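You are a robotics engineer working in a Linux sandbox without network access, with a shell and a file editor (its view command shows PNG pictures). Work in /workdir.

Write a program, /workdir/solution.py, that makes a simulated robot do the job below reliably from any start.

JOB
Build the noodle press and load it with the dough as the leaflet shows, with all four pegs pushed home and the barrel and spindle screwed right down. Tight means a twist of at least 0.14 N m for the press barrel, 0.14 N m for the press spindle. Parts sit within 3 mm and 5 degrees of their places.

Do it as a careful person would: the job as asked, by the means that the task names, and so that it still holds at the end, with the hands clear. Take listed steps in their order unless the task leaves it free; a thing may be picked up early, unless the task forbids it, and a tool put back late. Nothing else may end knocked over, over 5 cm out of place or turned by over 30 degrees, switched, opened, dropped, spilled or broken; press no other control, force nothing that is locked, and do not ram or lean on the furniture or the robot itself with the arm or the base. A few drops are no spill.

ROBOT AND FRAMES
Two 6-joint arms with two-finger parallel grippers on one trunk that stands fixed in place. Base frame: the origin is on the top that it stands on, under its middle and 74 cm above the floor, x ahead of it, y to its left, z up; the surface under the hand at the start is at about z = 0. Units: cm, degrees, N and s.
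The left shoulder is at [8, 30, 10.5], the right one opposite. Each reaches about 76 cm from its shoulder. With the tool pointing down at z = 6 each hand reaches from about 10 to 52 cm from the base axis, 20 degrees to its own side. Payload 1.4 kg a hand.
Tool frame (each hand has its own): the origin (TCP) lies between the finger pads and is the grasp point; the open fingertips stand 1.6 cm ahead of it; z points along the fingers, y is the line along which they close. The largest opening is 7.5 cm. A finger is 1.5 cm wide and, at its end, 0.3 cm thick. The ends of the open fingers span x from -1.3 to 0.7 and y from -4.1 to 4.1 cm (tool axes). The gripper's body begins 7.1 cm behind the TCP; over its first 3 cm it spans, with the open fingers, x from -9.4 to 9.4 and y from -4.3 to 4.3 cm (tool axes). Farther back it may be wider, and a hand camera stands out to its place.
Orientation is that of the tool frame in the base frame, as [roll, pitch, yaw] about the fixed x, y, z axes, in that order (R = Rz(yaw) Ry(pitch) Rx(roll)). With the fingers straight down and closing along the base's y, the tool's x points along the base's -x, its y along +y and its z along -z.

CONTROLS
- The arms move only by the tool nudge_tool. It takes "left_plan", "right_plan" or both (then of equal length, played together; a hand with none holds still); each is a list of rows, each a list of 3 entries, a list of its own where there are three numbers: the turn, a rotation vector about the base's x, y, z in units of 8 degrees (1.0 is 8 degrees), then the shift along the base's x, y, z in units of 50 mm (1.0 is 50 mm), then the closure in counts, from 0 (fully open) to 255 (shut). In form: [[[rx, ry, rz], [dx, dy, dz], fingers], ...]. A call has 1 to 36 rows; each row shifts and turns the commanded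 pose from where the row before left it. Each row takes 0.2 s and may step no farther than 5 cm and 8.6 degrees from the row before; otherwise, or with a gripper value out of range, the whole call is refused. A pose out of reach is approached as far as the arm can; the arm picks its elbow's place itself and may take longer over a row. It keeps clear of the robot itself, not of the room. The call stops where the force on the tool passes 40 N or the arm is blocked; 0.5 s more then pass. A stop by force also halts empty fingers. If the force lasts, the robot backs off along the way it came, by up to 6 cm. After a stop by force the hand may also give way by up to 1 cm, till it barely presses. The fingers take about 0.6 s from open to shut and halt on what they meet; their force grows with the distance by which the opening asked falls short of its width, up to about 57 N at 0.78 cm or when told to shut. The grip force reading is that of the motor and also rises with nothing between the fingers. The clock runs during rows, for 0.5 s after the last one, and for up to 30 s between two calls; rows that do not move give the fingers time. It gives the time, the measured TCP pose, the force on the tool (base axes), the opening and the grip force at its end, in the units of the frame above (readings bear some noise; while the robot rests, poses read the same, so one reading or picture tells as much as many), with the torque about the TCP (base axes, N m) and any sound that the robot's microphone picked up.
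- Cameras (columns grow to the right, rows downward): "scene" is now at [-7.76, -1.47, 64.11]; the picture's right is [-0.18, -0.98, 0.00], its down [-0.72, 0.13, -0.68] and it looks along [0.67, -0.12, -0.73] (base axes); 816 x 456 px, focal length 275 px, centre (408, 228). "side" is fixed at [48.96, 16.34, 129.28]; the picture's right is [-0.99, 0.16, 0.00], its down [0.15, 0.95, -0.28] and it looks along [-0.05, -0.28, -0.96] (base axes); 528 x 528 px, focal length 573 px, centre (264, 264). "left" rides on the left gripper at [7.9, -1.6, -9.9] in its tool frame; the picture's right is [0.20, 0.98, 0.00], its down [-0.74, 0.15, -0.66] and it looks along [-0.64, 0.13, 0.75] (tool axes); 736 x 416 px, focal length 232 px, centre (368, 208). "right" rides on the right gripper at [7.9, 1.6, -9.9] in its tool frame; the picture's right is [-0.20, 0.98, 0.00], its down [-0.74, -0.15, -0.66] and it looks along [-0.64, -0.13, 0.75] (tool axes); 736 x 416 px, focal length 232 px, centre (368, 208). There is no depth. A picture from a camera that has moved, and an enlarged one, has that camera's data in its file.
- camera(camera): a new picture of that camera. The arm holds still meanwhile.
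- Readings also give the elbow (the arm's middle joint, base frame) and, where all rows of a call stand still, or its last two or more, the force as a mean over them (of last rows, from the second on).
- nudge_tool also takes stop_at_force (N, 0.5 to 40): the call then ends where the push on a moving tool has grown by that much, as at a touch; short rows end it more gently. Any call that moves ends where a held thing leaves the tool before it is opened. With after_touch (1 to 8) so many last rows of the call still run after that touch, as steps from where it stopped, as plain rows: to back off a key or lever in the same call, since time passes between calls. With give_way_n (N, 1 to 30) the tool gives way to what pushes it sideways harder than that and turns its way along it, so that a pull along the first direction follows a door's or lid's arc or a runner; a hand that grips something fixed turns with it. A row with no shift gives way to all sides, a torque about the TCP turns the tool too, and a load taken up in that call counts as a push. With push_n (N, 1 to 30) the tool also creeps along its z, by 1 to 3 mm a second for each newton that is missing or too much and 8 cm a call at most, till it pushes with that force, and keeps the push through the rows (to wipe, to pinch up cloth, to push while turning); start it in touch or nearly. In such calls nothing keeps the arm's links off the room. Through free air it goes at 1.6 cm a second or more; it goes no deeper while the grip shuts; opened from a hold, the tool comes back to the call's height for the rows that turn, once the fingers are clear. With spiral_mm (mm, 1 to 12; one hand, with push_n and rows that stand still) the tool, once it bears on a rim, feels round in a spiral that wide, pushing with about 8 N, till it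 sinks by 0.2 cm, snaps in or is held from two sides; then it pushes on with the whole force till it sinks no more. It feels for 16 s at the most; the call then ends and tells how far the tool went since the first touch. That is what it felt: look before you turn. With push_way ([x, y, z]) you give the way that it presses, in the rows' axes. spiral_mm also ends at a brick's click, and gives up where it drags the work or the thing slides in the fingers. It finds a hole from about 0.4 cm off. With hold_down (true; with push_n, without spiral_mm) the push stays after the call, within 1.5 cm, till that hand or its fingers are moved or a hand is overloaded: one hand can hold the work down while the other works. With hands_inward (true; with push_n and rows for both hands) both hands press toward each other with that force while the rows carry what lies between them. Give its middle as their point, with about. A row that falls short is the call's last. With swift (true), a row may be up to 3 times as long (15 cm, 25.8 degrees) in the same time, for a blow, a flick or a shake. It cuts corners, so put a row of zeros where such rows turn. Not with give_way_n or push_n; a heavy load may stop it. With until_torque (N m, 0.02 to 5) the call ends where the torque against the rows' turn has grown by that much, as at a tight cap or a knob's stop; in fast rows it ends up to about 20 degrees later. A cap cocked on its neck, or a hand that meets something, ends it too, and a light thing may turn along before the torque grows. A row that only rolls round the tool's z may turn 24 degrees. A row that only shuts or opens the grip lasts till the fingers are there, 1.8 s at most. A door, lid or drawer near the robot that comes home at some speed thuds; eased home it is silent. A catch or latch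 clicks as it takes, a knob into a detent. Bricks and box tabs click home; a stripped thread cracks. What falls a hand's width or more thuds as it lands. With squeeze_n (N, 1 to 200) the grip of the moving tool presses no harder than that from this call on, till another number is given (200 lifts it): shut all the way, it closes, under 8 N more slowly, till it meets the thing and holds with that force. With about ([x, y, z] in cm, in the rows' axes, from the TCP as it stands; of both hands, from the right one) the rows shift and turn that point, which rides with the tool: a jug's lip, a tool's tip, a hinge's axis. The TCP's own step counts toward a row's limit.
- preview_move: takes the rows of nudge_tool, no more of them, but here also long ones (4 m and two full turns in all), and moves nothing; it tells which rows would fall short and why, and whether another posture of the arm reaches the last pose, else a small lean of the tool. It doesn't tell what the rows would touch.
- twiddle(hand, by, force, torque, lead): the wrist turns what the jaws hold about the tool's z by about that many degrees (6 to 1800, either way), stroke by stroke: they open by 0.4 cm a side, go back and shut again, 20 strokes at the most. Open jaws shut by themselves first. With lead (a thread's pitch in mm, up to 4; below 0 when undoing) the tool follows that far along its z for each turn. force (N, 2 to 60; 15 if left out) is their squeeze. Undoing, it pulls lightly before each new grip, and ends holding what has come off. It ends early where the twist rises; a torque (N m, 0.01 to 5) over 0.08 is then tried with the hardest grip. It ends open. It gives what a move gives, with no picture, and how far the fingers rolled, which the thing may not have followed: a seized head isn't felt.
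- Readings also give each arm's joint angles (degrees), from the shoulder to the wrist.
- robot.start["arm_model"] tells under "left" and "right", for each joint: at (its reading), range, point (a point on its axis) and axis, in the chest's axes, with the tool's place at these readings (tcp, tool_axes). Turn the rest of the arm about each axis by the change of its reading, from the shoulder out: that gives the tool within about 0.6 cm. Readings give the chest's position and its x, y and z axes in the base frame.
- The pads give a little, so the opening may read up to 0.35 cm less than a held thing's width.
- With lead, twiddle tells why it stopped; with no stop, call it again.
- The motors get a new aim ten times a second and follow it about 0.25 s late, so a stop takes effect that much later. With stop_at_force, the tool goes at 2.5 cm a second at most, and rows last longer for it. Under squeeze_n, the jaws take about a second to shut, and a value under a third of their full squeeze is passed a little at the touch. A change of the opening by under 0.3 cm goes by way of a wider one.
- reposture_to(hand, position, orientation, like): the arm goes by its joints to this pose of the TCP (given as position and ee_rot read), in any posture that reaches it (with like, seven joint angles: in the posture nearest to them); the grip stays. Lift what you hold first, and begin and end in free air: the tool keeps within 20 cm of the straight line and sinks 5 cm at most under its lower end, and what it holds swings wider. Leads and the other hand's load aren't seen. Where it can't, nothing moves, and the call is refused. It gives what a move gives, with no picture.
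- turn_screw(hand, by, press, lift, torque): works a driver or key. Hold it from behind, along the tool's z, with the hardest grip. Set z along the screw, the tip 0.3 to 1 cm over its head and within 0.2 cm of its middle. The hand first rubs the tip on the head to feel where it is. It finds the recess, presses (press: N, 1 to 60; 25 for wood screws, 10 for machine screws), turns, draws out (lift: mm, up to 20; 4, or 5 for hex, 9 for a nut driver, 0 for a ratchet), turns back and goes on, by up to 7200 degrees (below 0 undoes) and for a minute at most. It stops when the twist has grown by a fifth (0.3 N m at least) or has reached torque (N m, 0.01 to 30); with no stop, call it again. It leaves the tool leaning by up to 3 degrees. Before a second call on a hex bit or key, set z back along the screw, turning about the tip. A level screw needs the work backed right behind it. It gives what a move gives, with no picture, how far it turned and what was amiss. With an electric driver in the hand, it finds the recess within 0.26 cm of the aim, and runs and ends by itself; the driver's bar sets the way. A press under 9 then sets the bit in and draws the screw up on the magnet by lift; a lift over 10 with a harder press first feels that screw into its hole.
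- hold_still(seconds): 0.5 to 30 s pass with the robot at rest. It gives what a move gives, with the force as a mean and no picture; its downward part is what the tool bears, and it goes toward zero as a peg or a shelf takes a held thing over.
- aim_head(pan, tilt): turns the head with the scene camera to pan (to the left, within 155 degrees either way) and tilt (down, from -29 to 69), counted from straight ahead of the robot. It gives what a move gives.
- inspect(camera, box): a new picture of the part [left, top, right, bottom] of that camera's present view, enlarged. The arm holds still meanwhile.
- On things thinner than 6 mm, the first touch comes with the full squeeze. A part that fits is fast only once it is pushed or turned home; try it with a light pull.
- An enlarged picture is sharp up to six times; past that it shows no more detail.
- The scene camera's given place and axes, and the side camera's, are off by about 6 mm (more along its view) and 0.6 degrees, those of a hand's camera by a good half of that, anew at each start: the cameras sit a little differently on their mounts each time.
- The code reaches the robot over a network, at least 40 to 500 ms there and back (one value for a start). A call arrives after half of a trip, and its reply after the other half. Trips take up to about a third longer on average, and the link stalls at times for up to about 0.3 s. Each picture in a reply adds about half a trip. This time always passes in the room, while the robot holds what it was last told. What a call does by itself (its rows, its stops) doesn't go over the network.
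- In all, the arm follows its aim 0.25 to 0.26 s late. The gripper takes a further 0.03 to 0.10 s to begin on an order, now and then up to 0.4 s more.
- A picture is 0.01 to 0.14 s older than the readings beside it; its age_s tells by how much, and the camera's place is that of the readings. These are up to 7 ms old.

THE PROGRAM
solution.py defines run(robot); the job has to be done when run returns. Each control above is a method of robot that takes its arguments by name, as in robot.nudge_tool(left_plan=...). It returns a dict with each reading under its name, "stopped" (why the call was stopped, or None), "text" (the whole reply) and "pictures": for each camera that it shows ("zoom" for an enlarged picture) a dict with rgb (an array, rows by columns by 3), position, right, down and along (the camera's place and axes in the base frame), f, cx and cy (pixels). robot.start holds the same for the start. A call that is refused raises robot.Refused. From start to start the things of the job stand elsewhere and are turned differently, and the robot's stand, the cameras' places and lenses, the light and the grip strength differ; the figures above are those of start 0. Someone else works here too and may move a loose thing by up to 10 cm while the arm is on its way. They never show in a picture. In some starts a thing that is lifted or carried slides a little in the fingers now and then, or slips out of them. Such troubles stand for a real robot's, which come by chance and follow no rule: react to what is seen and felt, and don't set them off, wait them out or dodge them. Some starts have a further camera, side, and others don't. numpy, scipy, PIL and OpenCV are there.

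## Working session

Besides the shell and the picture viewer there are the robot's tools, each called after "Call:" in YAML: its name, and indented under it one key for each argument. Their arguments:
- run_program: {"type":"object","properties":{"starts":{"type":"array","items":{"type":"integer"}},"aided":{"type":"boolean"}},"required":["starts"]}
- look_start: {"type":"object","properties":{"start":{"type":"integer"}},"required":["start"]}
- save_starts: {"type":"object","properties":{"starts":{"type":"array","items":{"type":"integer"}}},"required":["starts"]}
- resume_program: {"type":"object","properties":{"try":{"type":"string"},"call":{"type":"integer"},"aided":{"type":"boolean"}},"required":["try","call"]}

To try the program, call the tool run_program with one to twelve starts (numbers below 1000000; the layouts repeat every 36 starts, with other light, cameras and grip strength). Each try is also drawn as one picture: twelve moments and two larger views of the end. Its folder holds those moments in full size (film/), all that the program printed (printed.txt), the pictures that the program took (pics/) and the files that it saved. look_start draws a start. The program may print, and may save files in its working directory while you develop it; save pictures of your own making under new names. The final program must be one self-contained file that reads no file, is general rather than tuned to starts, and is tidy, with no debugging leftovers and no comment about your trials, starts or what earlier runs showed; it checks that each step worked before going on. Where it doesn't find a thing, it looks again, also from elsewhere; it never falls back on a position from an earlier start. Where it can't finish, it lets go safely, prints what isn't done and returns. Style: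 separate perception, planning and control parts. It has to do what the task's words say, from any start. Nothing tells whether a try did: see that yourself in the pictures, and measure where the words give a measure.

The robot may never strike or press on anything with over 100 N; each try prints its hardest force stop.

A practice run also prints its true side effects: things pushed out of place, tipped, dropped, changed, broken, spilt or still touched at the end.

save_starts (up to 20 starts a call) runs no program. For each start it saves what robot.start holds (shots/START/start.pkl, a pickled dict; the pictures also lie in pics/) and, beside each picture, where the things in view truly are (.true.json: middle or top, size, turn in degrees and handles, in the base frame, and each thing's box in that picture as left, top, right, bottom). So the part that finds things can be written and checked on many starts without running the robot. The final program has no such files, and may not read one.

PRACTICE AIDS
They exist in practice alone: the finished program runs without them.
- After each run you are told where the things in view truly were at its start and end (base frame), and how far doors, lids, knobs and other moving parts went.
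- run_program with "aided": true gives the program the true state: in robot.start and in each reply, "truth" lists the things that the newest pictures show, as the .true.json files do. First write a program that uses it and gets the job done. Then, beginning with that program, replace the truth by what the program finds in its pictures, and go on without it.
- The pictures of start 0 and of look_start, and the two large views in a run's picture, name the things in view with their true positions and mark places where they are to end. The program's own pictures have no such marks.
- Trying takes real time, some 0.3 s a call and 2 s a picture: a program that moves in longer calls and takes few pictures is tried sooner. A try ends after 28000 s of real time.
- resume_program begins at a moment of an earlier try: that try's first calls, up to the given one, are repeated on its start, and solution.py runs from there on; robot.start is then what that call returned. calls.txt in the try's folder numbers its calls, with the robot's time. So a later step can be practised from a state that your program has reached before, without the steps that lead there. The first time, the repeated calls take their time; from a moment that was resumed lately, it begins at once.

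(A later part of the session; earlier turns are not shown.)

```bash
cd /workdir; cat src/40_eyes.py
```

```text
# ======================================================================
# Perception: looking with the robot's cameras
# ======================================================================

def camera_pose(picture):
    T = shift(picture['position'])
    T[:3, :3] = Rotation.from_matrix(np.c_[picture['right'], picture['down'], picture['along']]).as_matrix()
    return T


def stitch(wide, tiles, zoom):
    """One large picture from a wide one and enlarged parts of it."""
    size = tuple(np.round(np.array(wide['rgb'].shape[1::-1]) * zoom).astype(int))
    rgb = cv2.resize(wide['rgb'], size, interpolation=cv2.INTER_CUBIC)
    cx, cy, f = wide['cx'] * zoom, wide['cy'] * zoom, wide['f'] * zoom
    for tile in tiles:
        k = tile['f'] / f
        M = np.array([[k, 0, tile['cx'] - 0.5 - k * (cx - 0.5)], [0, k, tile['cy'] - 0.5 - k * (cy - 0.5)]])
        cv2.warpAffine(tile['rgb'], M, size, rgb, cv2.INTER_LINEAR | cv2.WARP_INVERSE_MAP, cv2.BORDER_TRANSPARENT)
    return {'rgb': rgb, 'f': f, 'cx': cx, 'cy': cy}


class Eyes:
    """Keeps the world and the arms' models up to date with what the cameras show."""
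    SEEN, HELD = 0.45, 0.3      # how well a view has to bear out a thing on the table, and one in the hand
    NEAR = 30.0      # a hand's camera finds things up to so far away

    def __init__(self, robot, world, arms):
        self.robot, self.world, self.arms = robot, world, arms
        self.scene = None      # the scene camera; the head stays where it is, so its pose is learnt once
        self.lenses = {camera: View(picture, None) for camera, picture in robot.start['pictures'].items()}

    def picture(self, camera):
        return self.robot.camera(camera=camera)['pictures'][camera]

    def enlarged(self, camera, view, low, high):
        """An enlarged picture that takes in these corners (pixels) of a camera's view."""
        size = view.size * np.clip(np.max((high - low) / view.size), 0.17, 1.0)
        corner = np.clip((low + high - size) / 2, 0, view.size - size)
        box = [int(round(value)) for value in np.r_[corner, corner + size]]
        return self.robot.inspect(camera=camera, box=box)['pictures']['zoom']

    def arm_covers(self, without=None):
        covers = [(arm_shape(arm.model, arm.q), ORIGIN, 0.4) for arm in self.arms if arm is not without]
        return covers + [(ARM_FEET, ORIGIN, 0.3)]

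    def survey(self, area=TABLE):
        """A sharp view of an area of the table by the scene camera."""
        wide = self.picture('scene')
        self.scene = self.scene or Estimate(camera_pose(wide))
        view = self.lenses['scene'] = View(wide, self.scene)
        pixels = view.project(np.r_[grid(*area, 2.0), [(52, np.clip(y, *area[:, 1]), 26) for y in (0, 60)]])
        low, high = np.clip([pixels.min(0), pixels.max(0)], 0, view.size)
        zoom = 8 / 3
        tile = view.size / zoom
        xs, ys = (np.linspace(a, max(a, b - t), int(np.ceil((b - a) / t))) for a, b, t in zip(low, high, tile))
        tiles = [self.enlarged('scene', view, np.array(corner), corner + tile) for corner in itertools.product(xs, ys)]
        return View(stitch(wide, tiles, zoom), self.scene, self.arm_covers())

    def sights(self, view, estimates):
        """A sight for each thing whose middle is in view; estimates maps things to their poses."""
        pairs = [(thing.shape, estimate) for thing, estimate in estimates.items()]
        sights = {}
        for thing, estimate in estimates.items():
            points = apply(estimate.T, thing.shape.vertices())
            if np.any(view.inside(view.project(points), -150) & (view.local(points)[:, 2] > 3)):
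                sights[thing] = Sight(view, thing.shape, estimate, [pair for pair in pairs if pair[1] is not estimate])
        return sights

    def map_table(self):
        """Finds trays and parts afresh, and settles the scene camera's pose by all of them together."""
        self.scene, self.world.things = None, []
        view = self.survey()
        finder = Finder(view, self.world)
        finder.find_trays()
        finder.find(KIT)
        for thing in self.world.things:
            thing.cov = resting_spread(self.world, thing, 2, 8)
        self.scene.cov = spread(0.3, 0.3)
        fit(list(self.sights(view, {thing: thing for thing in self.world.things}).values()))
        for estimate in self.world.things + [self.scene]:
            estimate.cov = None
        self.world.rack_posts()
        return self.blind_spots(finder)

    def review_table(self):
        """Looks the table over anew; gives the spots on it that the scene camera doesn't show."""
        finder = Finder(self.survey(), self.world)
        finder.review()
        finder.find(self.world.missing())
        self.world.rack_posts()
        return self.blind_spots(finder)

    def blind_spots(self, finder):
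        spots = grid(*TABLE, 2.5) + UP
        spots = spots[self.world.over_table(spots, 1.5) & (Obstacles(self.world.bodies()).gap(spots[:, None]) > 0.5)]
        return spots, ~finder.shows(spots)

    def search_near(self, arm):
        """Looks for the missing parts with a hand's camera."""
        views = self.hand_views(arm)
        self.place_camera(arm, views)
        eye = views[0].eye[:2]
        area = np.clip([eye - self.NEAR, eye + self.NEAR], *TABLE)
        Finder(views[0], self.world).find(self.world.missing(), area)

    def near_sight(self, arm, q, spots):
        """Which spots a hand's camera would show from close by, with the arm in a posture."""
        camera = Estimate(arm.model.tool(q) @ arm.model.mount)
        covers = [(shape, T, 0.0) for shape, T in self.world.bodies()] + [(hand_shape(OPEN), arm.model.tool(q), 0.5)]
        view = self.lenses[arm.side].seen_from(camera, covers)
        view.riders = []
        shown = (view.inside(view.project(spots), 30) & (view.local(spots)[:, 2] > 3)
                 & (np.linalg.norm(spots[:, :2] - view.eye[:2], axis=1) < self.NEAR - 3))
        shown[shown] = ~view.covered(spots[shown])
        return shown

    def calibrate_fingers(self, arm):
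        """Learns how the hand camera sits from its picture of the open fingers."""
        mount = Estimate(arm.model.mount, spread(0.3, 0.3))
        sight = Sight(View(self.picture(arm.side), mount), finger_outline(), Estimate(ORIGIN))
        align([sight], mount)
        quality, = fit([sight], (0.3, 0.15, 0.1), {mount: arm.model.mount})
        if quality > self.SEEN:
            arm.model.mount = mount.T
        return quality > self.SEEN

    def hand_views(self, arm, focus=None):
        """The hand camera's view, and an enlarged one of the points of focus."""
        camera, back = arm.model.camera(arm.q), inverse(arm.model.mount)
        riders = [(hand_shape(arm.opening), back, 0.12)]
        views = [View(self.picture(arm.side), camera, self.arm_covers(arm), riders)]
        self.lenses[arm.side] = views[0]
        if focus is not None:
            pixels = views[0].project(focus)
            picture = self.enlarged(arm.side, views[0], pixels.min(0) - 25, pixels.max(0) + 25)
            views.append(View(picture, camera, views[0].covers, riders))
        return views

    def measure_held(self, arm, views):
        """Corrects where the held part sits in the hand; gives how well the views show it."""
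        held, to_tool = arm.held, inverse(arm.tool)
        covers = [(thing.shape, to_tool @ thing.T, 0.1) for thing in self.world.things]
        sights = [Sight(view.seen_from(Estimate(arm.model.mount), covers), held.shape, held) for view in views]
        firm = (0.8, 0.4, 0.8)      # a part seen end-on hardly shows its lean, so that is trusted till it has slipped
        doubts = [spread(firm, (0.15, 0.06, 0.15)), spread(firm, (0.8, 0.1, 0.8)), spread((3, 12, 5), (0.7, 0.15, 0.7))]
        if held.kind.give:      # its squashed outline says little about its distance
            axis = np.r_[0, 0, 0, held.T[:3, 2]]
            doubts = [spread(0.5, 0.02) + np.outer(axis, axis) * slide ** 2 for slide in (0.15, 0.5)] + doubts[2:]
        held.T = arm.taken
        good = 0.5 if held.kind.give else 0.62
        quality = locate(sights, held, doubts, (0.35, 0.18, 0.09), good)
        if quality < good + 0.12:
            quality = self.find_slid(arm, sights, quality)
        if quality < self.HELD:
            held.T = arm.taken
        if np.any(np.greater(distance_between(arm.taken, held.T), (0.45, 2))):
            arm.taken = held.T
        if np.any(np.greater(distance_between(inverse(arm.grip.pose), held.T), (0.8, 7))):
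            arm.grip = arm.grip._replace(pose=inverse(held.T))
        for view in views:
            view.riders.append((held.shape, inverse(arm.model.mount) @ held.T, 0.1))
        return quality

    @staticmethod
    def find_slid(arm, sights, quality):
        """Tries the poses to which the held part may have slid and swung, and keeps one that fits clearly better."""
        held, down = arm.held, -arm.tool[2, :3] * (1, 0, 1)
        results = [(quality, held.T)]
        for slide, swing in itertools.product((0.5, 1.0, 1.5, 2.0), (-7, 0, 7)):
            held.T, held.cov = shift(slide * down) @ rot_y(swing) @ arm.taken, spread((0.8, 2, 0.8), (0.3, 0.06, 0.3))
            results.append((fit(sights, (0.35, 0.18, 0.09))[-1] - 0.07, held.T))
        quality, held.T = max(results, key=lambda result: result[0])
        held.cov = None
        return quality

    def place_camera(self, arm, views, loose=()):
        """Fits the hand camera to the known things, and teaches the arm's model; loose things don't count."""
        camera = views[0].camera
        start, doubt = camera.T, camera.cov
        for press in filter(self.world.is_press, self.world.things):
            press.T = level(shift(-press.T[2, 3] * UP) @ press.T)
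        best = None
        for wide in (False, True):
            estimates = {thing: Estimate(thing.T, resting_spread(self.world, thing, 0.2, 0.7))
                         for thing in self.world.things}
            for thing in loose:
                if thing and (wide or not self.world.is_press(thing)):
                    estimates[thing].cov = resting_spread(self.world, thing, 1.0, 8)
            by_view = [self.sights(view, estimates) for view in views]
            camera.T, camera.cov = start, 4 * doubt
            if wide:
                align(list(by_view[0].values()), camera)
            camera.cov = doubt
            sights = [sight for sights in by_view for sight in sights.values()]
            fit(sights, (0.5, 0.25, 0.1), {camera: start})
            weight = sum(sight.weights.sum() for sight in sights)
            quality = sum(sight.weights @ sight.support for sight in sights) / (weight + 10)
            if best is None or quality > best[0]:
                best = quality, camera.T, camera.cov, estimates, by_view
            if quality > 0.62:
                break
        quality, camera.T, camera.cov, estimates, by_view = best
        if quality > 0.35:
            arm.model.learn(arm.q, camera)
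        else:
            camera.T = start
        camera.cov = None
        return quality, estimates

    def measure(self, thing, views, doubts):
        """Corrects a thing's pose if the views show it; gives how well they do."""
        estimate = Estimate(thing.T)
        others = [(other.shape, other) for other in self.world.things if other is not thing]
        sights = [Sight(view, thing.shape, estimate, others) for view in views]
        quality = locate(sights, estimate, doubts, (0.4, 0.2, 0.09), 0.66)
        if thing.kind is SPINDLE:
            quality = find_bar(sights, estimate, 0.55)
        if quality > self.SEEN:
            thing.T = estimate.T
            self.world.set_on_floor(thing, views[0].eye - thing.centre)
        return quality

    def identify(self, thing, views, least):
        """Tries all the ways in which a part may lie about here; gives how well the best of them fits."""
        finder, best = Finder(views[0], self.world, SHADED_COLOURS), (least, thing.T)
        area = thing.centre[:2] + np.multiply([[-1], [1]], max(2.5, thing.kind.bulk / 6))
        self.world.things.remove(thing)
        for rest in thing.kind.rests:
            odds = 0.05 if rest is ORIGIN and not thing.upright() else -0.08
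            for T in finder.guesses(thing.kind, rest, area)[:max(2, int(thing.kind.bulk / 4))]:
                trial = Thing(thing.kind, T)
                if finder.rate(trial, self.world.things) > self.SEEN and not finder.clashes(trial):
                    quality = self.measure(trial, views, [resting_spread(self.world, trial, 0.4, 8)] * 2) + odds
                    best = max(best, (quality, trial.T), key=lambda pair: pair[0])
        self.world.things.append(thing)
        quality, thing.T = best
        return quality

    def look(self, arm, thing=None, focus=None):
        """Looks with a hand's camera; tells whether it shows the held part, and the thing if one is given."""
        views = self.hand_views(arm, focus)
        if arm.held and self.measure_held(arm, views) < self.HELD:
            return False
        edge_on = thing and thing.kind is POST and thing.upright()
        quality, estimates = self.place_camera(arm, views, [] if edge_on else [thing])
        if not thing:
            return bool(arm.held) or quality > self.SEEN
        before, thing.T = thing.T, estimates[thing].T
        if edge_on:
            for tray in self.world.all(FRAME_TRAY):
                thing.T = racked(thing.T, estimates[tray].T)
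            doubts = [edge_on_spread(thing.T, move) for move in (0.25, 0.8)]
        else:
            near = (0.2, 0.8) if self.world.is_press(thing) else (0.4, 3)
            doubts = [resting_spread(self.world, thing, *size) for size in (near, (0.8, min(15, 80 / thing.kind.bulk)))]
        quality = self.measure(thing, views, doubts)
        if not thing.upright() or (thing.kind.bulk < 12 and quality < 0.68):
            quality = self.identify(thing, views, quality)
        if quality <= self.SEEN:
            thing.T = before
        return quality > self.SEEN

    def head_view(self, focus):
        """An enlarged view of some points by the scene camera, whose pose may be corrected by what it shows."""
        wide = self.lenses['scene']
        pixels = wide.project(focus)
        picture = self.enlarged('scene', wide, pixels.min(0) - 15, pixels.max(0) + 15)
        return View(picture, Estimate(self.scene.T, spread(0.2, 0.3)), self.arm_covers())

    def look_from_head(self, arm, focus):
        """Measures the held part against the press with the scene camera; tells whether it shows both."""
        if self.measure_held(arm, self.hand_views(arm)) < self.HELD:
            return False
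        press, view = self.world.one(BASE), self.head_view(focus)
        head, hand = view.camera, arm.model.camera(arm.q)
        load = Shape().joined(arm.held.shape, inverse(arm.model.mount) @ arm.held.T)
        sights = [Sight(view, press.shape, press, [(load, hand)]), Sight(view, load, hand, [(press.shape, press)])]
        expected = {head: head.T, hand: hand.T}
        align(sights[:1], head, 400)
        align(sights[1:], hand, 400)
        seen = min(fit(sights, (0.4, 0.2, 0.1), expected)) > self.SEEN
        if seen:
            arm.model.learn(arm.q, hand)
        return seen

    def look_at_seat(self, arm, seat, place, doubts):
        """Measures a part that is expected at a place in the base's frame; gives its pose there, or None."""
        press, taken = self.world.one(BASE), self.world.seated.get(seat)
        corners = apply(press.T @ place, seat.kind.shape.vertices())
        views = self.hand_views(arm, corners if seat.kind.bulk < 12 else None)
        self.world.set_seat(seat, place)
        self.place_camera(arm, views, [press])
        self.measure(press, views, [spread((0.15, 0.15, 0.8), (0.2, 0.2, 0.06)), spread((0.2, 0.2, 2), (0.5, 0.5, 0.1))])
        self.world.set_seat(seat, None)
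        part = Thing(seat.kind, press.T @ place)
        quality = self.measure(part, views, doubts)
        found = inverse(press.T) @ part.T
        if taken is None or not seat.holds(found):
            quality *= Finder(views[0], self.world).looks_like(part, Sight(views[0], None, None, [(press.shape, press)]))
        self.world.set_seat(seat, taken)
        return found if quality > self.SEEN and seat.distance(found) > -0.45 else None

    def dough_in_barrel(self):
        """Whether the scene camera shows the dough's white top down in the barrel."""
        press = self.world.one(BASE)
        view = self.head_view(apply(press.T, press.shape.vertices()))
        sights = [Sight(view, press.shape, press)]
        align(sights, view.camera, 400)
        fit(sights)
        eye = apply(inverse(press.T), view.eye)
        top = grid((-1.2, -1.2), (1.2, 1.2), 0.2) + PLUNGER_Z * UP
        mouth = top + (eye - top) * (BARREL_TOP - PLUNGER_Z) / (eye[2] - PLUNGER_Z)
        top = top[(np.hypot(*top[:, :2].T) < 1.3) & (np.hypot(*mouth[:, :2].T) < 1.7)]
        return Colours(view, SHADED_COLOURS).match('white', apply(press.T, top)[None]).mean() > 0.5
```

```bash
cd /workdir; cat src/30_fit.py src/60_arm.py
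```

```text
# ======================================================================
# Perception: fitting the models to the edges in pictures
# ======================================================================

class View:
    """A picture with the place of the camera that took it."""
    COLOUR_AXES = np.array([[0.3, 0.5, 0.2], [1.3, -1.3, 0.0], [0.5, 0.5, -1.0]])
    FINE = 16      # steps of a smoothed picture in one grey level

    def __init__(self, picture, camera, covers=(), riders=()):
        self.rgb = picture['rgb']
        self.f = float(picture['f'])
        self.centre = np.array([picture['cx'], picture['cy']], float) - 0.5
        self.size = np.array(self.rgb.shape[1::-1])
        self.camera = camera
        self.covers = list(covers)     # (shape, pose, margin) of what may stand in the way
        self.riders = list(riders)     # the same for what rides with the camera, in its frame
        self._smooth, self._edges = {}, {}

    def seen_from(self, camera, covers):
        """The same picture in another frame."""
        other = copy.copy(self)
        other.camera, other.covers, other.riders = camera, covers, list(self.riders)
        return other

    @property
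    def eye(self):
        return self.camera.T[:3, 3]

    def local(self, points):
        return (np.asarray(points, float) - self.eye) @ self.camera.T[:3, :3]

    def project(self, points):
        p = self.local(points)
        return self.centre + self.f * p[..., :2] / np.maximum(p[..., 2:], 1e-3)

    def rays(self, pixels):
        p = (np.asarray(pixels, float) - self.centre) / self.f
        return np.concatenate([p, np.ones(p.shape[:-1] + (1,))], -1) @ self.camera.T[:3, :3].T

    def on_plane(self, pixels, z):
        rays = self.rays(pixels)
        return self.eye + rays * ((z - self.eye[2]) / np.minimum(rays[..., 2:], -1e-3))

    def inside(self, pixels, border=3):
        return np.all((pixels >= border) & (pixels <= self.size - 1 - border), -1)

    def pixels_per_cm(self, point):
        return self.f / max(self.local(point)[2], 3.0)

    def smooth(self, blur):
        """Brightness and two colour differences, blurred by about so many pixels."""
        blur = 0.7 * 1.6 ** max(0, round(np.log(max(blur, 0.7) / 0.7) / np.log(1.6)))
        if blur not in self._smooth:
            image = cv2.transform(self.rgb.astype(np.int16), self.FINE * self.COLOUR_AXES)
            self._smooth[blur] = cv2.GaussianBlur(image, (0, 0), blur)
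        return self._smooth[blur]

    def edge_map(self, cell):
        """The edges, in cells of about so many pixels."""
        level = max(0, round(np.log(max(cell, 1)) / np.log(1.6)))
        if level not in self._edges:
            self._edges[level] = EdgeMap(self, 1.6 ** level)
        return self._edges[level]

    def covered(self, points):
        hidden = np.zeros(len(points), bool)
        for shape, T, margin in self.covers + [(shape, self.camera.T @ T, m) for shape, T, m in self.riders]:
            back = inverse(T)
            hidden |= shape.hides(apply(back, self.eye), apply(back, points), margin)
        return hidden


class EdgeMap:
    """Coarse maps of edge strength by direction, for searching a wider area."""
    DIRECTIONS = 8

    def __init__(self, view, cell):
        self.cell = cell
        image = cv2.resize(view.smooth(0.7 * cell), None, fx=1 / cell, fy=1 / cell)
        gx, gy = (cv2.Sobel(image, cv2.CV_32F, *d) / (3 * view.FINE) for d in ((1, 0), (0, 1)))
        xx, xy, yy = (gx * gx).sum(2), (gx * gy).sum(2), (gy * gy).sum(2)
        total = np.sqrt(xx + yy)
        maps = []
        for angle in np.arange(self.DIRECTIONS) * np.pi / self.DIRECTIONS:
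            c, s = float(np.cos(angle)), float(np.sin(angle))
            aligned = (c * c * xx + 2 * c * s * xy + s * s * yy) / (xx + yy + 1e-3)
            strength = total / (total + 20) * aligned ** 3
            maps.append(np.pad(cv2.GaussianBlur(strength, (0, 0), 0.8) - 0.6 * cv2.GaussianBlur(strength, (0, 0), 4), 1))
        self.maps = np.array(maps, np.float16)

    def at(self, pixels, tangents):
        """How strong an edge there is at these pixels along these tangents."""
        cells = np.clip((pixels + 0.5) / self.cell + 1, 0, np.array(self.maps.shape[:0:-1]) - 1).astype(int)
        ways = np.round(np.arctan2(tangents[..., 0], -tangents[..., 1]) / np.pi * self.DIRECTIONS).astype(int)
        return self.maps[ways % self.DIRECTIONS, cells[..., 1], cells[..., 0]].astype(np.float32)


def sample(image, pixels):
    """The image's values at pixels given as an array of shape (rows, columns, 2)."""
    return cv2.remap(image, pixels.astype(np.float32), None, cv2.INTER_LINEAR, borderMode=cv2.BORDER_REPLICATE)


class Sight:
    """One shape as one view shows it."""
    CONTRAST = 9.0      # a step of so many grey levels counts as half an edge

    def __init__(self, view, shape, pose, others=()):
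        self.view, self.shape, self.pose = view, shape, pose
        self.others = others           # (shape, estimate) of fitted things that may hide this one

    def trace(self):
        """Works out which edge points are in sight, and their normals in the picture."""
        view, T = self.view, self.pose.T
        eye = apply(inverse(T), view.eye)
        points, tangents, weights = self.shape.edges(eye)
        world = apply(T, points)
        pixels = view.project(world)
        along = view.project(world + 0.1 * tangents @ T[:3, :3].T) - pixels
        stretch = np.linalg.norm(along, axis=1) * view.local(world)[:, 2] / (0.1 * view.f)
        keep = np.flatnonzero(view.inside(pixels) & (view.local(world)[:, 2] > 2) & (stretch > 0.15))
        keep = keep[~self.shape.hides(eye, points[keep])]
        keep = keep[~self.hidden(world[keep])]
        self.points, self.pixels = points[keep], pixels[keep]
        self.along = unit(along[keep])
        self.normals = self.along[:, ::-1] * [-1, 1]
        outline = self.shape.on_outline(eye, self.points, tangents[keep])
        self.weights = np.where(outline, 1.0, 0.6 * weights[keep]) * np.minimum(stretch[keep] + 0.2, 1)
        self.support = np.zeros(len(keep))
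        return len(keep)

    def hidden(self, points):
        """Which points lie behind other things."""
        hidden = self.view.covered(points)
        for shape, other in self.others:
            back = inverse(other.T)
            hidden |= shape.hides(apply(back, self.view.eye), apply(back, points))
        return hidden

    def search(self, reach):
        """Finds the three strongest edges within reach (pixels) across each point."""
        step = max(reach / 8, 0.6)
        count = int(np.ceil(reach / step)) + 3
        offsets = np.arange(-count, count + 1) * step
        image = self.view.smooth(step * 0.8)
        line = self.pixels[:, None] + offsets[None, :, None] * self.normals[:, None]
        values = sum(sample(image, line + k * max(step, 1.5) * self.along[:, None]) / (3 * View.FINE) for k in (-1, 0, 1))
        rise = np.linalg.norm(values[:, 4:] + values[:, 3:-1] - values[:, 1:-3] - values[:, :-4], axis=2) / 2
        left, mid, right = rise[:, :-2], rise[:, 1:-1], rise[:, 2:]
        peaks = np.where((mid >= left) & (mid > right), mid, 0)
        fine = 0.5 * (left - right) / np.minimum(left - 2 * mid + right, -1e-3)
        best = np.argsort(-peaks, axis=1)[:, :3]
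        found = np.take_along_axis(peaks, best, 1)
        self.offsets = np.take_along_axis(offsets[3:-3] + np.clip(fine, -0.5, 0.5) * step, best, 1)
        self.strengths = (found / (found + self.CONTRAST)) ** 2

    def equations(self, sigma):
        """Residuals, their weights, and their gradients with respect to the world points."""
        view = self.view
        world = apply(self.pose.T, self.points)
        local = view.local(world)
        residuals = np.sum((view.project(world) - self.pixels) * self.normals, 1)[:, None] - self.offsets
        likely = self.strengths * np.exp(-0.5 * (residuals / sigma) ** 2)
        share = likely / (likely.sum(1, keepdims=True) + 0.08)
        self.support = share.sum(1)
        residual = (share * residuals).sum(1) / np.maximum(self.support, 1e-9)
        slope = np.c_[self.normals, -np.sum(self.normals * local[:, :2], 1) / local[:, 2]] * view.f / local[:, 2:]
        return world, residual, self.weights * self.support, slope @ view.camera.T[:3, :3].T

    def quality(self):
        """The share of the outline and of the marked edges that the picture bears out."""
        if self.weights.sum() < 6:
            return 0.0
        return float(self.weights @ self.support / self.weights.sum())

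    def scale(self):
        return self.view.pixels_per_cm(apply(self.pose.T, self.shape.vertices().mean(0)))


def fit(sights, reaches=(0.4, 0.2, 0.1), priors=None):
    """Moves the unknown poses of things and cameras till the models lie on the pictures' edges.

    Each estimate ends with its new covariance. priors maps an estimate to the pose that it
    is expected at, if that is not where it begins."""
    unknown = []
    for sight in sights:
        for estimate in (sight.pose, sight.view.camera):
            if estimate.cov is not None and estimate not in unknown:
                unknown.append(estimate)
    slot = {estimate: slice(6 * k, 6 * k + 6) for k, estimate in enumerate(unknown)}
    expected = {estimate: (priors or {}).get(estimate, estimate.T).copy() for estimate in unknown}
    stiffness = {estimate: np.linalg.inv(estimate.cov) for estimate in unknown}
    size = 6 * len(unknown)
    H = None
    for stage, reach in enumerate(reaches):
        seen = [sight for sight in sights if sight.trace()]
        pixels = [max(reach * sight.scale(), 2.4 + 1.2 * (len(reaches) - 1 - stage)) for sight in seen]
        for sight, span in zip(seen, pixels):
            sight.search(span)
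        for share in (0.6, 0.45, 0.35, 0.3):
            H, g = np.zeros((size, size)), np.zeros(size)
            for estimate in unknown:
                H[slot[estimate], slot[estimate]] = stiffness[estimate]
                g[slot[estimate]] = stiffness[estimate] @ step_between(expected[estimate], estimate.T)
            for sight, span in zip(seen, pixels):
                world, residual, weight, slope = sight.equations(share * span)
                J = np.zeros((len(world), size))
                for estimate, sign in ((sight.pose, 1), (sight.view.camera, -1)):
                    if estimate in slot:
                        J[:, slot[estimate]] = sign * np.c_[np.cross(world - estimate.T[:3, 3], slope), slope]
                weight = weight / (0.9 ** 2 + (0.04 * sight.scale()) ** 2)
                H += J.T @ (J * weight[:, None])
                g += J.T @ (weight * residual)
            if size:
                step = -np.linalg.solve(H, g)
                for estimate in unknown:
                    estimate.T = moved(estimate.T, step[slot[estimate]])
    if size:
        cov = np.linalg.inv(H)
        for estimate in unknown:
            estimate.cov = cov[slot[estimate], slot[estimate]]
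    return [sight.quality() for sight in sights]


def align(sights, estimate, count=1200):
    """Searches all that its covariance allows for the pose of a camera or thing that lays the sights on edges."""
    sights = [sight for sight in sights if sight.trace()]
    if not sights:
        return
    view, random = sights[0].view, np.random.default_rng(0)
    points = np.concatenate([apply(sight.pose.T, sight.points) for sight in sights])
    tangents, weights = (np.concatenate([getattr(sight, name) for sight in sights]) for name in ('along', 'weights'))
    chosen = random.permutation(len(points))[:350]
    points, tangents, weights = points[chosen], tangents[chosen], weights[chosen]
    root = np.linalg.cholesky(estimate.cov)

    def pixels(draws):
        motions = moved(estimate.T, draws @ root.T) @ inverse(estimate.T)
        return view.project(apply(inverse(motions) if estimate is view.camera else motions, points))

    draws = np.r_[np.zeros((1, 6)), 1.2 * random.normal(size=(count, 6))]
    scatter = np.median(np.linalg.norm(pixels(draws[:50]) - view.project(points), axis=-1))
    for width in (0.45, 0.3, 0.2, 0.12, 0.07):
        edges = view.edge_map(np.clip(0.3 * width * scatter, 1.5, 8))
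        score = edges.at(pixels(draws), tangents) @ weights / (weights.sum() + 10) - 0.002 * np.sum(draws ** 2, 1)
        best = draws[np.argsort(-score)[:count // 30]]
        draws = np.r_[best, np.repeat(best, 12, 0) + width * random.normal(size=(12 * len(best), 6))]
    estimate.T = moved(estimate.T, root @ best[0])


def find_bar(sights, spindle, proof):
    """Turns the spindle about its axis to where the views show its bar, and fits it there.

    A turn far from the expected one needs the share proof of the bar's edges borne out."""
    turns, scores = np.arange(-90, 90, 6), []
    for turn in turns:
        pose, expected = Estimate(spindle.T @ rot_z(turn)), abs(turn) < 15
        bars = [Sight(sight.view, SPINDLE_BAR, pose, [*sight.others, (sight.shape, pose)]) for sight in sights]
        fit(bars, (0.18,))
        scores.append(sum(bar.weights @ (bar.support - (0.4 if expected else proof)) for bar in bars) + 3 * expected)
    spindle.T = spindle.T @ rot_z(turns[np.argmax(scores)])
    axis = np.r_[spindle.T[:3, 2], 0, 0, 0]
    spindle.cov = spread(0.05, 0.03) + np.outer(axis, axis) * (5 * RAD) ** 2
    quality = fit(sights, (0.18, 0.09))[-1]
    spindle.cov = None
    return quality


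def locate(sights, estimate, doubts, reaches, good=0.74):
    """Fits one thing to its sights; while that fits badly, wider doubts are searched. Gives the quality."""
    start, results = estimate.T, []
    for stage, doubt in enumerate(doubts):
        estimate.T, estimate.cov = start, doubt
        if stage:
            align(sights[-1:], estimate, 400)
        results.append((fit(sights, reaches, {estimate: start})[-1] - 0.02 * stage, estimate.T))
        if results[-1][0] > good:
            break
    quality, estimate.T = max(results, key=lambda result: result[0])
    estimate.cov = None
    fit(sights, reaches[-1:])
    return quality


# ======================================================================
# Control: one arm
# ======================================================================

LOST = 'left the tool'      # the robot's words for a held thing that has slipped
HELD_BACK = 'the part has met something on its way'


class Mishap(Exception):
    """Something went otherwise than planned; a new look and another try may mend it."""

    def __init__(self, text, suspect=None):
        super().__init__(text)
        self.suspect = suspect      # a thing that isn't where it was thought to be


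class Arm:
    """Moves an arm to true poses, making up for the lag of its joints."""
    ROW = np.array([3.8, 6.5, 12.0])      # cm, degrees of the tool and degrees of a joint in a row at full pace
    GIVE = np.array([0.72, 0.72, 0.72, 5.7, 5.7, 5.7])      # degrees that a joint gives for each N m
    DRIFT = 0.3      # the share of a long move's miss that is put down to the commanded pose, which isn't told

    def __init__(self, robot, side):
        self.robot, self.side, self.model = robot, side, ArmModel(side)
        self.linkage = self.model.linkage
        self.q = None
        self.read(robot.start)
        self.command = self.linkage.tool(self.q)
        self.aim = self.q                   # the posture last asked for
        self.sense = np.zeros(6)            # the way that each joint last turned
        self.friction = np.array([0.22, 0.3, 0.25, 0.4, 0.27, 0.27])
        self.trim = np.zeros(6)
        self.fingers = 0
        self.held = None                    # a thing whose pose is given in the tool's frame
        self.grip = None
        self.taken = self.gripped = None    # the held thing's pose and the opening when it last came to rest
        self.fingers_seen = False

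    def read(self, reply):
        roll, pitch, yaw = reply[self.side + '_ee_rot']
        q = self.linkage.solve(shift(reply[self.side + '_position']) @ rot_z(yaw) @ rot_y(pitch) @ rot_x(roll))
        if not np.isfinite(q).all():
            q = np.delete(reply[self.side + '_joint angles'], 2)
        if self.q is not None:
            self.model.travel(self.q, q)
        self.q, self.opening = q, reply[self.side + '_opening']
        self.torque = np.array(reply[self.side + '_wrist_torque'])

    @property
    def tool(self):
        return self.model.tool(self.q)

    def carry(self, thing):
        self.held, self.taken, self.gripped = thing, thing and thing.T, self.opening
        self.model.load = thing.kind.weight if thing else 0.0

    def is_empty(self):
        """Whether the fingers have shut as far as they were told, with no part left to stop them."""
        least = OPEN * (1 - self.fingers / 255)
        return self.opening - least < min(0.25, (self.gripped - least) / 2)

    def load_points(self):
        return apply(self.held.T, self.held.kind.skin) if self.held else None

    def droop(self, q):
        return self.GIVE * (self.linkage.gravity(q, self.model.load) - self.linkage.gravity(q, 0.0))

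    def commands_for(self, postures):
        return self.linkage.tool(np.clip(postures - self.droop(postures), self.linkage.LOW, self.linkage.HIGH))

    def send(self, commands, **options):
        """Plays commanded poses, one to a row. A few rows that the robot cuts short are passed over."""
        patience = 4
        while len(commands):
            commands = self.within_rows(commands)
            some = commands[:36]
            steps = step_between(np.r_[self.command[None], some[:-1]], some)
            rows = [[(step[:3] / (8 * RAD)).tolist(), (step[3:] / 5).tolist(), self.fingers] for step in steps]
            try:
                reply = self.robot.nudge_tool(**{self.side + '_plan': rows}, **options)
            except self.robot.Refused as refusal:
                reply = dict(self.robot.hold_still(seconds=0.5), stopped=str(refusal))
            self.read(reply)
            stopped, short = reply['stopped'], re.search(r'out of reach.*?row (\d+)', reply['text'])
            self.command = self.commands_for(self.q) if stopped or short else some[-1]
            if LOST in (stopped or '') and not self.held and patience:      # it is known, or no part was carried
                commands, patience = commands[int(re.search(r'row (\d+)|$', stopped)[1] or 1) - 1:], patience - 1
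                continue
            commands = commands[int(short[1]) + 1 if short else 36:]
            patience -= bool(short)
            if short and not (patience > 0 and len(commands)):
                stopped = 'the arm fell short of a pose'
            if self.held and (LOST in (stopped or '') or self.is_empty() or self.opening < self.gripped - 0.7):
                self.read(self.robot.hold_still(seconds=2))
                self.carry(None if self.is_empty() else self.held)
                stopped = stopped or 'the part has ' + LOST
            if stopped:
                self.command = self.commands_for(self.q)
                self.break_off(stopped)

    def break_off(self, reason):
        self.aim, self.trim, self.sense = self.q, np.zeros(6), np.zeros(6)
        raise Mishap(reason)

    def lag(self):
        """How far the tool is from where it was last asked to be."""
        return distance_between(*self.linkage.tool(np.array([self.aim, self.q])))[0]

    def timed(self, postures, pace):
        """Postures for rows along a chain of postures, starting and ending gently."""
        fine = np.concatenate([np.linspace(a, b, int(np.abs(b - a).max() / 2) + 1, endpoint=False)
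                               for a, b in zip(postures, postures[1:])] + [postures[-1:]])
        tools = self.linkage.tool(fine)
        steps = step_between(tools[:-1], tools[1:])
        sizes = np.c_[np.linalg.norm(steps[:, 3:], axis=1), np.linalg.norm(steps[:, :3], axis=1) / RAD,
                      np.abs(np.diff(fine, axis=0)).max(1)]
        clock = np.r_[0, np.cumsum((sizes / self.ROW).max(1) / pace + 1e-9)]
        for count in itertools.count(1):
            speeds = np.minimum(1, np.minimum(np.arange(1, count + 1), np.arange(count, 0, -1)) / 3.5)
            if speeds.sum() >= clock[-1]:
                times = np.cumsum(speeds) * clock[-1] / speeds.sum()
                return np.stack([np.interp(times, clock, column) for column in fine.T], 1)

    def follow(self, postures, pace=1.0, free=True, **options):
        """Goes through postures. free says that the move ends touching nothing, so that its lag tells something."""
        start = self.aim
        rows = self.timed(np.r_[start[None], postures], pace)
        lags, anchor = [], start
        for q in rows:
            turned = np.abs(q - anchor) > 0.07
            self.sense = np.where(turned, np.sign(q - anchor), self.sense)
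            anchor = np.where(turned, q, anchor)
            lags.append(self.friction * self.sense + self.trim * np.exp(-(length(q - start) / 25) ** 2))
        self.trim = lags[-1] - self.friction * self.sense
        self.aim = rows[-1]
        commands = self.commands_for(rows + lags)
        self.send(np.r_[commands, commands[-1:]], **options)
        if free and self.held and self.lag() > 2.5:
            self.break_off(HELD_BACK)
        if free:
            miss, far = self.aim - self.q, np.abs(self.aim - start) > 2
            lesson = np.clip(0.2 * miss * self.sense, -0.06, 0.06) * far
            self.friction = np.clip(self.friction + lesson, 0.08, 0.9)
            unexplained = miss - np.clip(0.5 * miss, -0.2, 0.2)
            if length(self.aim - start) > 40 and not self.held:
                asked, reached = self.linkage.tool(np.array([self.aim, self.q]))
                self.command = moved(self.command, self.DRIFT * step_between(asked, reached))
                unexplained -= self.DRIFT * miss
            self.trim = np.clip(self.trim + unexplained - lesson * self.sense, -3, 3)

    def within_rows(self, commands):
        """The commands, with poses put between those that lie too far apart for one row."""
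        chain = np.r_[self.command[None], commands]
        steps = step_between(chain[:-1], chain[1:])
        counts = np.maximum(np.linalg.norm(steps[:, 3:], axis=1) / 4.9, np.linalg.norm(steps[:, :3], axis=1) / RAD / 8.4)
        return np.concatenate([moved(T, np.outer(np.arange(1, n + 1) / n, step))
                               for T, step, n in zip(chain, steps, counts.astype(int) + 1)])

    def trace(self, poses, pace=0.4, free=True, **options):
        """Moves the tool through true poses."""
        postures = self.model.solve(poses)
        if np.any(self.linkage.margin(postures) < -3):
            raise Mishap('a pose is out of reach')
        self.follow(postures, pace, free, **options)

    def slide(self, T, pace=0.4, free=True, **options):
        """Moves the tool straight to a true pose."""
        self.trace(straight(self.model.tool(self.aim), T), pace, free, **options)

    def shake_loose(self):
        """Rocks the joints less and less, which leaves them in the middle of their friction's play."""
        swing = np.outer((1, -0.8, 0.6, -0.45, 0.3, -0.15, 0, 0), (2 * self.friction + 0.2) * (1, 1, -1, 1, 1, 1))
        self.sense = np.zeros(6)
        self.send(self.commands_for(self.aim + self.trim + swing))
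        self.trim = np.clip(self.trim + 0.8 * (self.aim - self.q), -3, 3)

    def settle(self, T, tolerance=0.1, tries=3):
        """Slides to a pose in free air, and corrects what the joints' friction leaves over."""
        self.slide(T)
        for _ in range(tries):
            if self.off(T) < tolerance:
                break
            self.shake_loose()

    def off(self, T):
        """How far the fingers, and what they hold, are from where they would be with the tool at T."""
        points = np.array([(0, -3, 1), (0, 3, 1)])
        if self.held:
            points = np.r_[points, apply(self.held.T, self.held.shape.vertices())]
        return np.linalg.norm(apply(self.tool, points) - apply(T, points), axis=1).max()

    def set_opening(self, opening):
        """The fingers take this opening during the next move."""
        self.fingers = int(round(255 * (1 - min(opening, OPEN) / OPEN)))

    def open(self, opening):
        self.set_opening(opening)
        self.send(np.array([self.command] * 2))

    def shut(self, squeeze, least=0.0):
        """Shuts the fingers with a force, but no farther than to the least opening."""
        self.set_opening(least)
        for _ in range(4):
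            before = self.opening
            self.send(np.array([self.command] * 3), squeeze_n=squeeze)
            if squeeze > 8 or abs(self.opening - before) < 0.05:
                break
```

```bash
cd /workdir; cat src/70_skills.py src/90_run.py; cat dev/b.sh dev/r1.py dev/sub.py
```

```text
# ======================================================================
# Control: taking, carrying and setting down
# ======================================================================

class Hands:
    """The skills that move parts about the table."""

    def __init__(self, robot):
        self.robot, self.world = robot, World()
        self.arms = [Arm(robot, 'left'), Arm(robot, 'right')]
        self.eyes = Eyes(robot, self.world, self.arms)
        self.planner = Planner(self.world, self.arms)

    def fold_arms(self):
        """Draws both arms in and up, out of the scene camera's way, before anything is known of the table."""
        for arm in self.arms:
            heading = arm.q[0]
            arm.set_opening(OPEN)
            for posture in ([heading, -18, 85, 80, 90, 0], np.r_[heading, FOLDED], Planner.PARK):
                arm.follow(np.array([posture]))

    def travel(self, arm, goal, opening=None):
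        """Goes to a posture by a free way; the other arm makes room first."""
        for other in self.arms:
            if other is not arm:
                self.park(other)
        self.go(arm, goal, opening)

    def room(self, arm):
        other = self.other(arm)
        return Room(arm.model, self.world.bodies() + [(arm_shape(other.model, other.q), ORIGIN)])

    def go(self, arm, goal, opening=None):
        way = self.room(arm).route(arm.aim, goal, max(arm.opening, opening or 0), arm.load_points())
        if opening:
            arm.set_opening(opening)
        arm.follow(way[1:], 0.7 if arm.held else 1.0)

    def other(self, arm):
        return self.arms[1 - self.arms.index(arm)]

    @staticmethod
    def is_parked(arm):
        return np.abs(arm.aim - Planner.PARK).max() < 2

    def park(self, arm):
        if not self.is_parked(arm):
            self.go(arm, Planner.PARK)

    def calibrate(self, arm):
        """Lets the hand camera see the table from several postures, to learn the arm's errors."""
        tray = self.world.one(FRAME_TRAY if arm.side == 'left' else FITTINGS_TRAY)
        base = self.world.one(BASE) or tray
        good = 0
        for target, variant in ((tray, 0), (tray, 1), (base, 2), (base, 1), (tray, 2), (base, 0), (tray, 3)):
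            for posture in self.planner.viewpoints(arm, target.centre, variant)[:1]:
                self.travel(arm, posture, OPEN)
                if not arm.fingers_seen:
                    arm.fingers_seen = self.eyes.calibrate_fingers(arm)
                good += self.eyes.look(arm)
            if good == 4:
                return
        if good < 2:
            raise Stuck('the %s hand camera does not show the things on the table' % arm.side)

    def calibrate_arms(self):
        for arm in self.arms:
            self.calibrate(arm)

    def search(self, spots, blind):
        """Searches with the hands' cameras while parts are missing, first where the scene camera is blind."""
        worth = np.where(blind, 1.0, 0.06)
        options = self.world.missing() and [(arm, q, self.eyes.near_sight(arm, q, spots))
                                            for arm in self.arms for q in self.planner.lookouts(arm)]
        for _ in range(16):
            if not self.world.missing() or not options:
                return
            gains = [worth @ shown * (0.7 if self.is_parked(arm) else 1.0) for arm, _, shown in options]
            arm, q, shown = options.pop(int(np.argmax(gains)))
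            worth[shown] *= 0.15
            try:
                self.travel(arm, q, OPEN)
            except Stuck:
                continue
            self.eyes.search_near(arm)

    def examine(self, part):
        """Looks at a part from as near as a hand's camera safely gets."""
        corners = apply(part.T, part.shape.vertices())
        top = np.r_[part.centre[:2], corners[:, 2].max() + 0.5]
        options = [(length(arm.model.tool(q)[:3, 3] - top), arm, q) for arm in self.arms
                   for q in self.planner.lookouts(arm) if self.eyes.near_sight(arm, q, top[None])[0]]
        if options:
            _, arm, q = min(options, key=lambda option: option[0])
            self.travel(arm, q, OPEN)
            if not self.eyes.look(arm, part, corners):
                raise Mishap('the %s is not where it seemed to be' % part.kind.name, part)

    def back_out(self, arm):
        arm.slide(self.room(arm).way_out(arm.tool, arm.opening, arm.load_points()), free=not arm.held)

    def clear_hands(self):
        """Gets both hands empty and out of the way."""
        for arm in self.arms:
            if not self.is_parked(arm):
                self.planner.shunned.append(arm.tool)
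                self.back_out(arm)
            if arm.held:
                self.unload(arm)
        for arm in self.arms:
            self.park(arm)

    def unload(self, arm):
        """Sets the held part down. If it isn't in the hand as it seems to be, it is set down by feel."""
        for _ in range(3):
            try:
                return self.put_down(arm, self.planner.spot_for(arm))
            except (Mishap, Stuck) as trouble:
                if not arm.held:
                    raise
                if str(trouble) == HELD_BACK:
                    break
        room = self.room(arm)
        for tool in shift(np.outer(np.arange(0, 30, 1.5), -UP)) @ arm.tool:
            if arm.lag() > 0.8 or np.isinf(room.cost(tool[None], opening_for(arm.grip.width))[0]):
                break
            arm.slide(tool, 0.3, False)
        arm.aim = arm.q
        self.release(arm, arm.tool, FINGER_GAP)
        self.back_out(arm)

    def approach(self, arm, part, hold):
        """Brings the open hand before a part and looks at it; gives the hold as it is now."""
        opening = opening_for(hold.grip.width)
        self.travel(arm, arm.model.solve(hold.back), opening)
        for _ in range(3):
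            before = part.T
            if not self.eyes.look(arm, part, apply(part.T, part.shape.vertices()) if part.kind.bulk < 12 else None):
                raise Mishap('the %s is not where it was' % part.kind.name, part)
            motion = part.T @ inverse(before)
            hold = hold._replace(tool=motion @ hold.tool, back=motion @ hold.back, part=motion @ hold.part)
            move, turn = distance_between(arm.tool, hold.back)
            if move > 1.5 or turn > 12 or tilt_of(motion) > 7:
                raise Mishap('the %s is not as it was' % part.kind.name)
            if move < 0.6 and turn < 4:
                break
            arm.slide(hold.back)
        return hold

    def pick(self, arm, part, hold):
        kind, hold = part.kind, self.approach(arm, part, hold)
        way_in = step_between(hold.tool, hold.back)
        arm.settle(moved(hold.tool, way_in * 0.4), 0.15, 2)
        arm.slide(moved(hold.tool, way_in * 0.03), 0.2)
        if arm.off(hold.tool) > 0.25:
            arm.slide(moved(hold.tool, way_in * 0.03), 0.2)
        if kind is BASE:      # its ring is so low that the fingertips have to rest on the board
            arm.slide(shift(-0.4 * UP) @ hold.tool, 0.1, False)
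        arm.shut(kind.squeeze, hold.grip.width - kind.give - 0.1 if kind.give else 0.0)
        if not -max(0.55, kind.give) < arm.opening - hold.grip.width < (0.14 if tilt_of(hold.part) < 4 else 0.35):
            gripped = arm.opening
            arm.open(opening_for(max(gripped, hold.grip.width)))
            arm.slide(hold.back)
            raise Mishap('the fingers shut to %.1f cm on the %s' % (gripped, kind.name), part if gripped < 0.4 else None)
        planned = inverse(hold.grip.pose)
        off = step_between(planned, inverse(arm.tool) @ hold.part) * [0, 1, 0, 1, 0, 1]
        self.world.things.remove(part)
        part.T, arm.grip = moved(planned, off), hold.grip
        arm.carry(part)
        for offset in way_up(kind, hold.part, self.world.bodies()):
            arm.slide(shift(offset) @ hold.tool, 0.15 if kind is BASE else 0.3)

    def put_down(self, arm, T):
        """Sets the held part on the table at T."""
        part = arm.held
        for _ in range(3):
            grip = arm.grip
            hold, = self.planner.on_table(arm, part, T, [grip])
            if np.isinf(hold.cost):
                raise Mishap('the %s cannot be set down there' % part.kind.name)
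            self.travel(arm, arm.model.solve(shift(lift_for(part.kind) * UP) @ hold.tool))
            self.eyes.look(arm)
            if arm.grip is grip:
                break
        tool = hold.part @ inverse(part.T)
        arm.settle(shift(0.8 * UP) @ tool, 0.3, 2)
        arm.slide(shift(-0.12 * UP) @ tool, 0.15, False)
        self.release(arm, tool @ inverse(hold.tool) @ hold.back, FINGER_GAP)
        part.T = hold.part
        if part.kind.falls_to(part.T)[1] < 5:
            part.T = shift(-self.world.height_of(part) * UP) @ part.T
            self.world.things.append(part)
        else:
            self.eyes.search_near(arm)

    def release(self, arm, back, gap):
        """Lets the surface take the held part's weight, opens, and backs off."""
        arm.carry(None)
        arm.follow(arm.aim[None], 0.2, False)
        arm.open(opening_for(arm.grip.width, gap))
        arm.slide(back)

    def make(self, move):
        self.pick(move.arm, move.part, move.take)
        if move.put is not None:
            self.put_down(move.arm, move.put)


def run(robot):
    job = Job(robot)
    try:
        job.build()
        print('The press is built and loaded.')
    except Job.TROUBLES as trouble:
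        print('Giving up: %s.' % trouble)
        print('Not done: %s.' % ', '.join(seat.name for seat in job.steps_left))
    job.withdraw()
#!/bin/sh
# builds solution.py from src, the harness and a dev script
cd /workdir; cat src/*.py dev/harness.py "$@" > solution.py; python -c "import ast;ast.parse(open('/workdir/solution.py').read())"
Job.TRIES=9
def _id(seat): return LEAFLET_ORDER.index(seat)
wrapm(Builder,'fit_part',lambda s,r,dt,seat: dump(s,'s%02d'%_id(seat)))
for _n in ('push_home','screw_down'): wrapm(Builder,_n,lambda s,r,dt,seat: dump(s,'t%02d'%_id(seat)))
def run(robot):
    job=Job(Rob(robot))
    try:
        at=resume(job)
        if not at:
            job.get_ready(); dump(job,'ready'); at='ready'
        if at=='ready':
            job.insist(job.place_base); dump(job,'base')
        job.planner.reserved=job.planner.site[None]
        done=len(job.world.seated)
        if at[0]=='s' and (LEAFLET_ORDER[done-1].kind is PEG or LEAFLET_ORDER[done-1].kind in TURNING_GRIPS): done-=1
        job.steps_left=LEAFLET_ORDER[done:]
        job.assemble(); job.withdraw(); log('DONE'); print('DONE')
    except Exception: log(_tb.format_exc()); print(_tb.format_exc()[-100:])
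_search0=Hands.search
def _search(self,*a):
    _search0(self,*a)
    _ST['ns']=_ST.get('ns',0)+1 if self.world.missing() else 0
    if _ST['ns']>2: raise SystemError('dev: search failed thrice')
Hands.search=_search
def sub(f,a,b,n=1):
    import glob
    f=glob.glob('/workdir/src/%s*.py'%f)[0] if f[0].isdigit() else '/workdir/'+f
    s=open(f).read(); assert a in s,(f,a[:80]); open(f,'w').write(s.replace(a,b,n))
def cut(f,a,b,new):
    "replaces from marker a up to (not including) marker b; b None = end of file"
    import glob
    f=glob.glob('/workdir/src/%s*.py'%f)[0] if f[0].isdigit() else '/workdir/'+f
    s=open(f).read(); i=s.index(a); j=s.index(b,i+1) if b else len(s); open(f,'w').write(s[:i]+new+s[j:])
```

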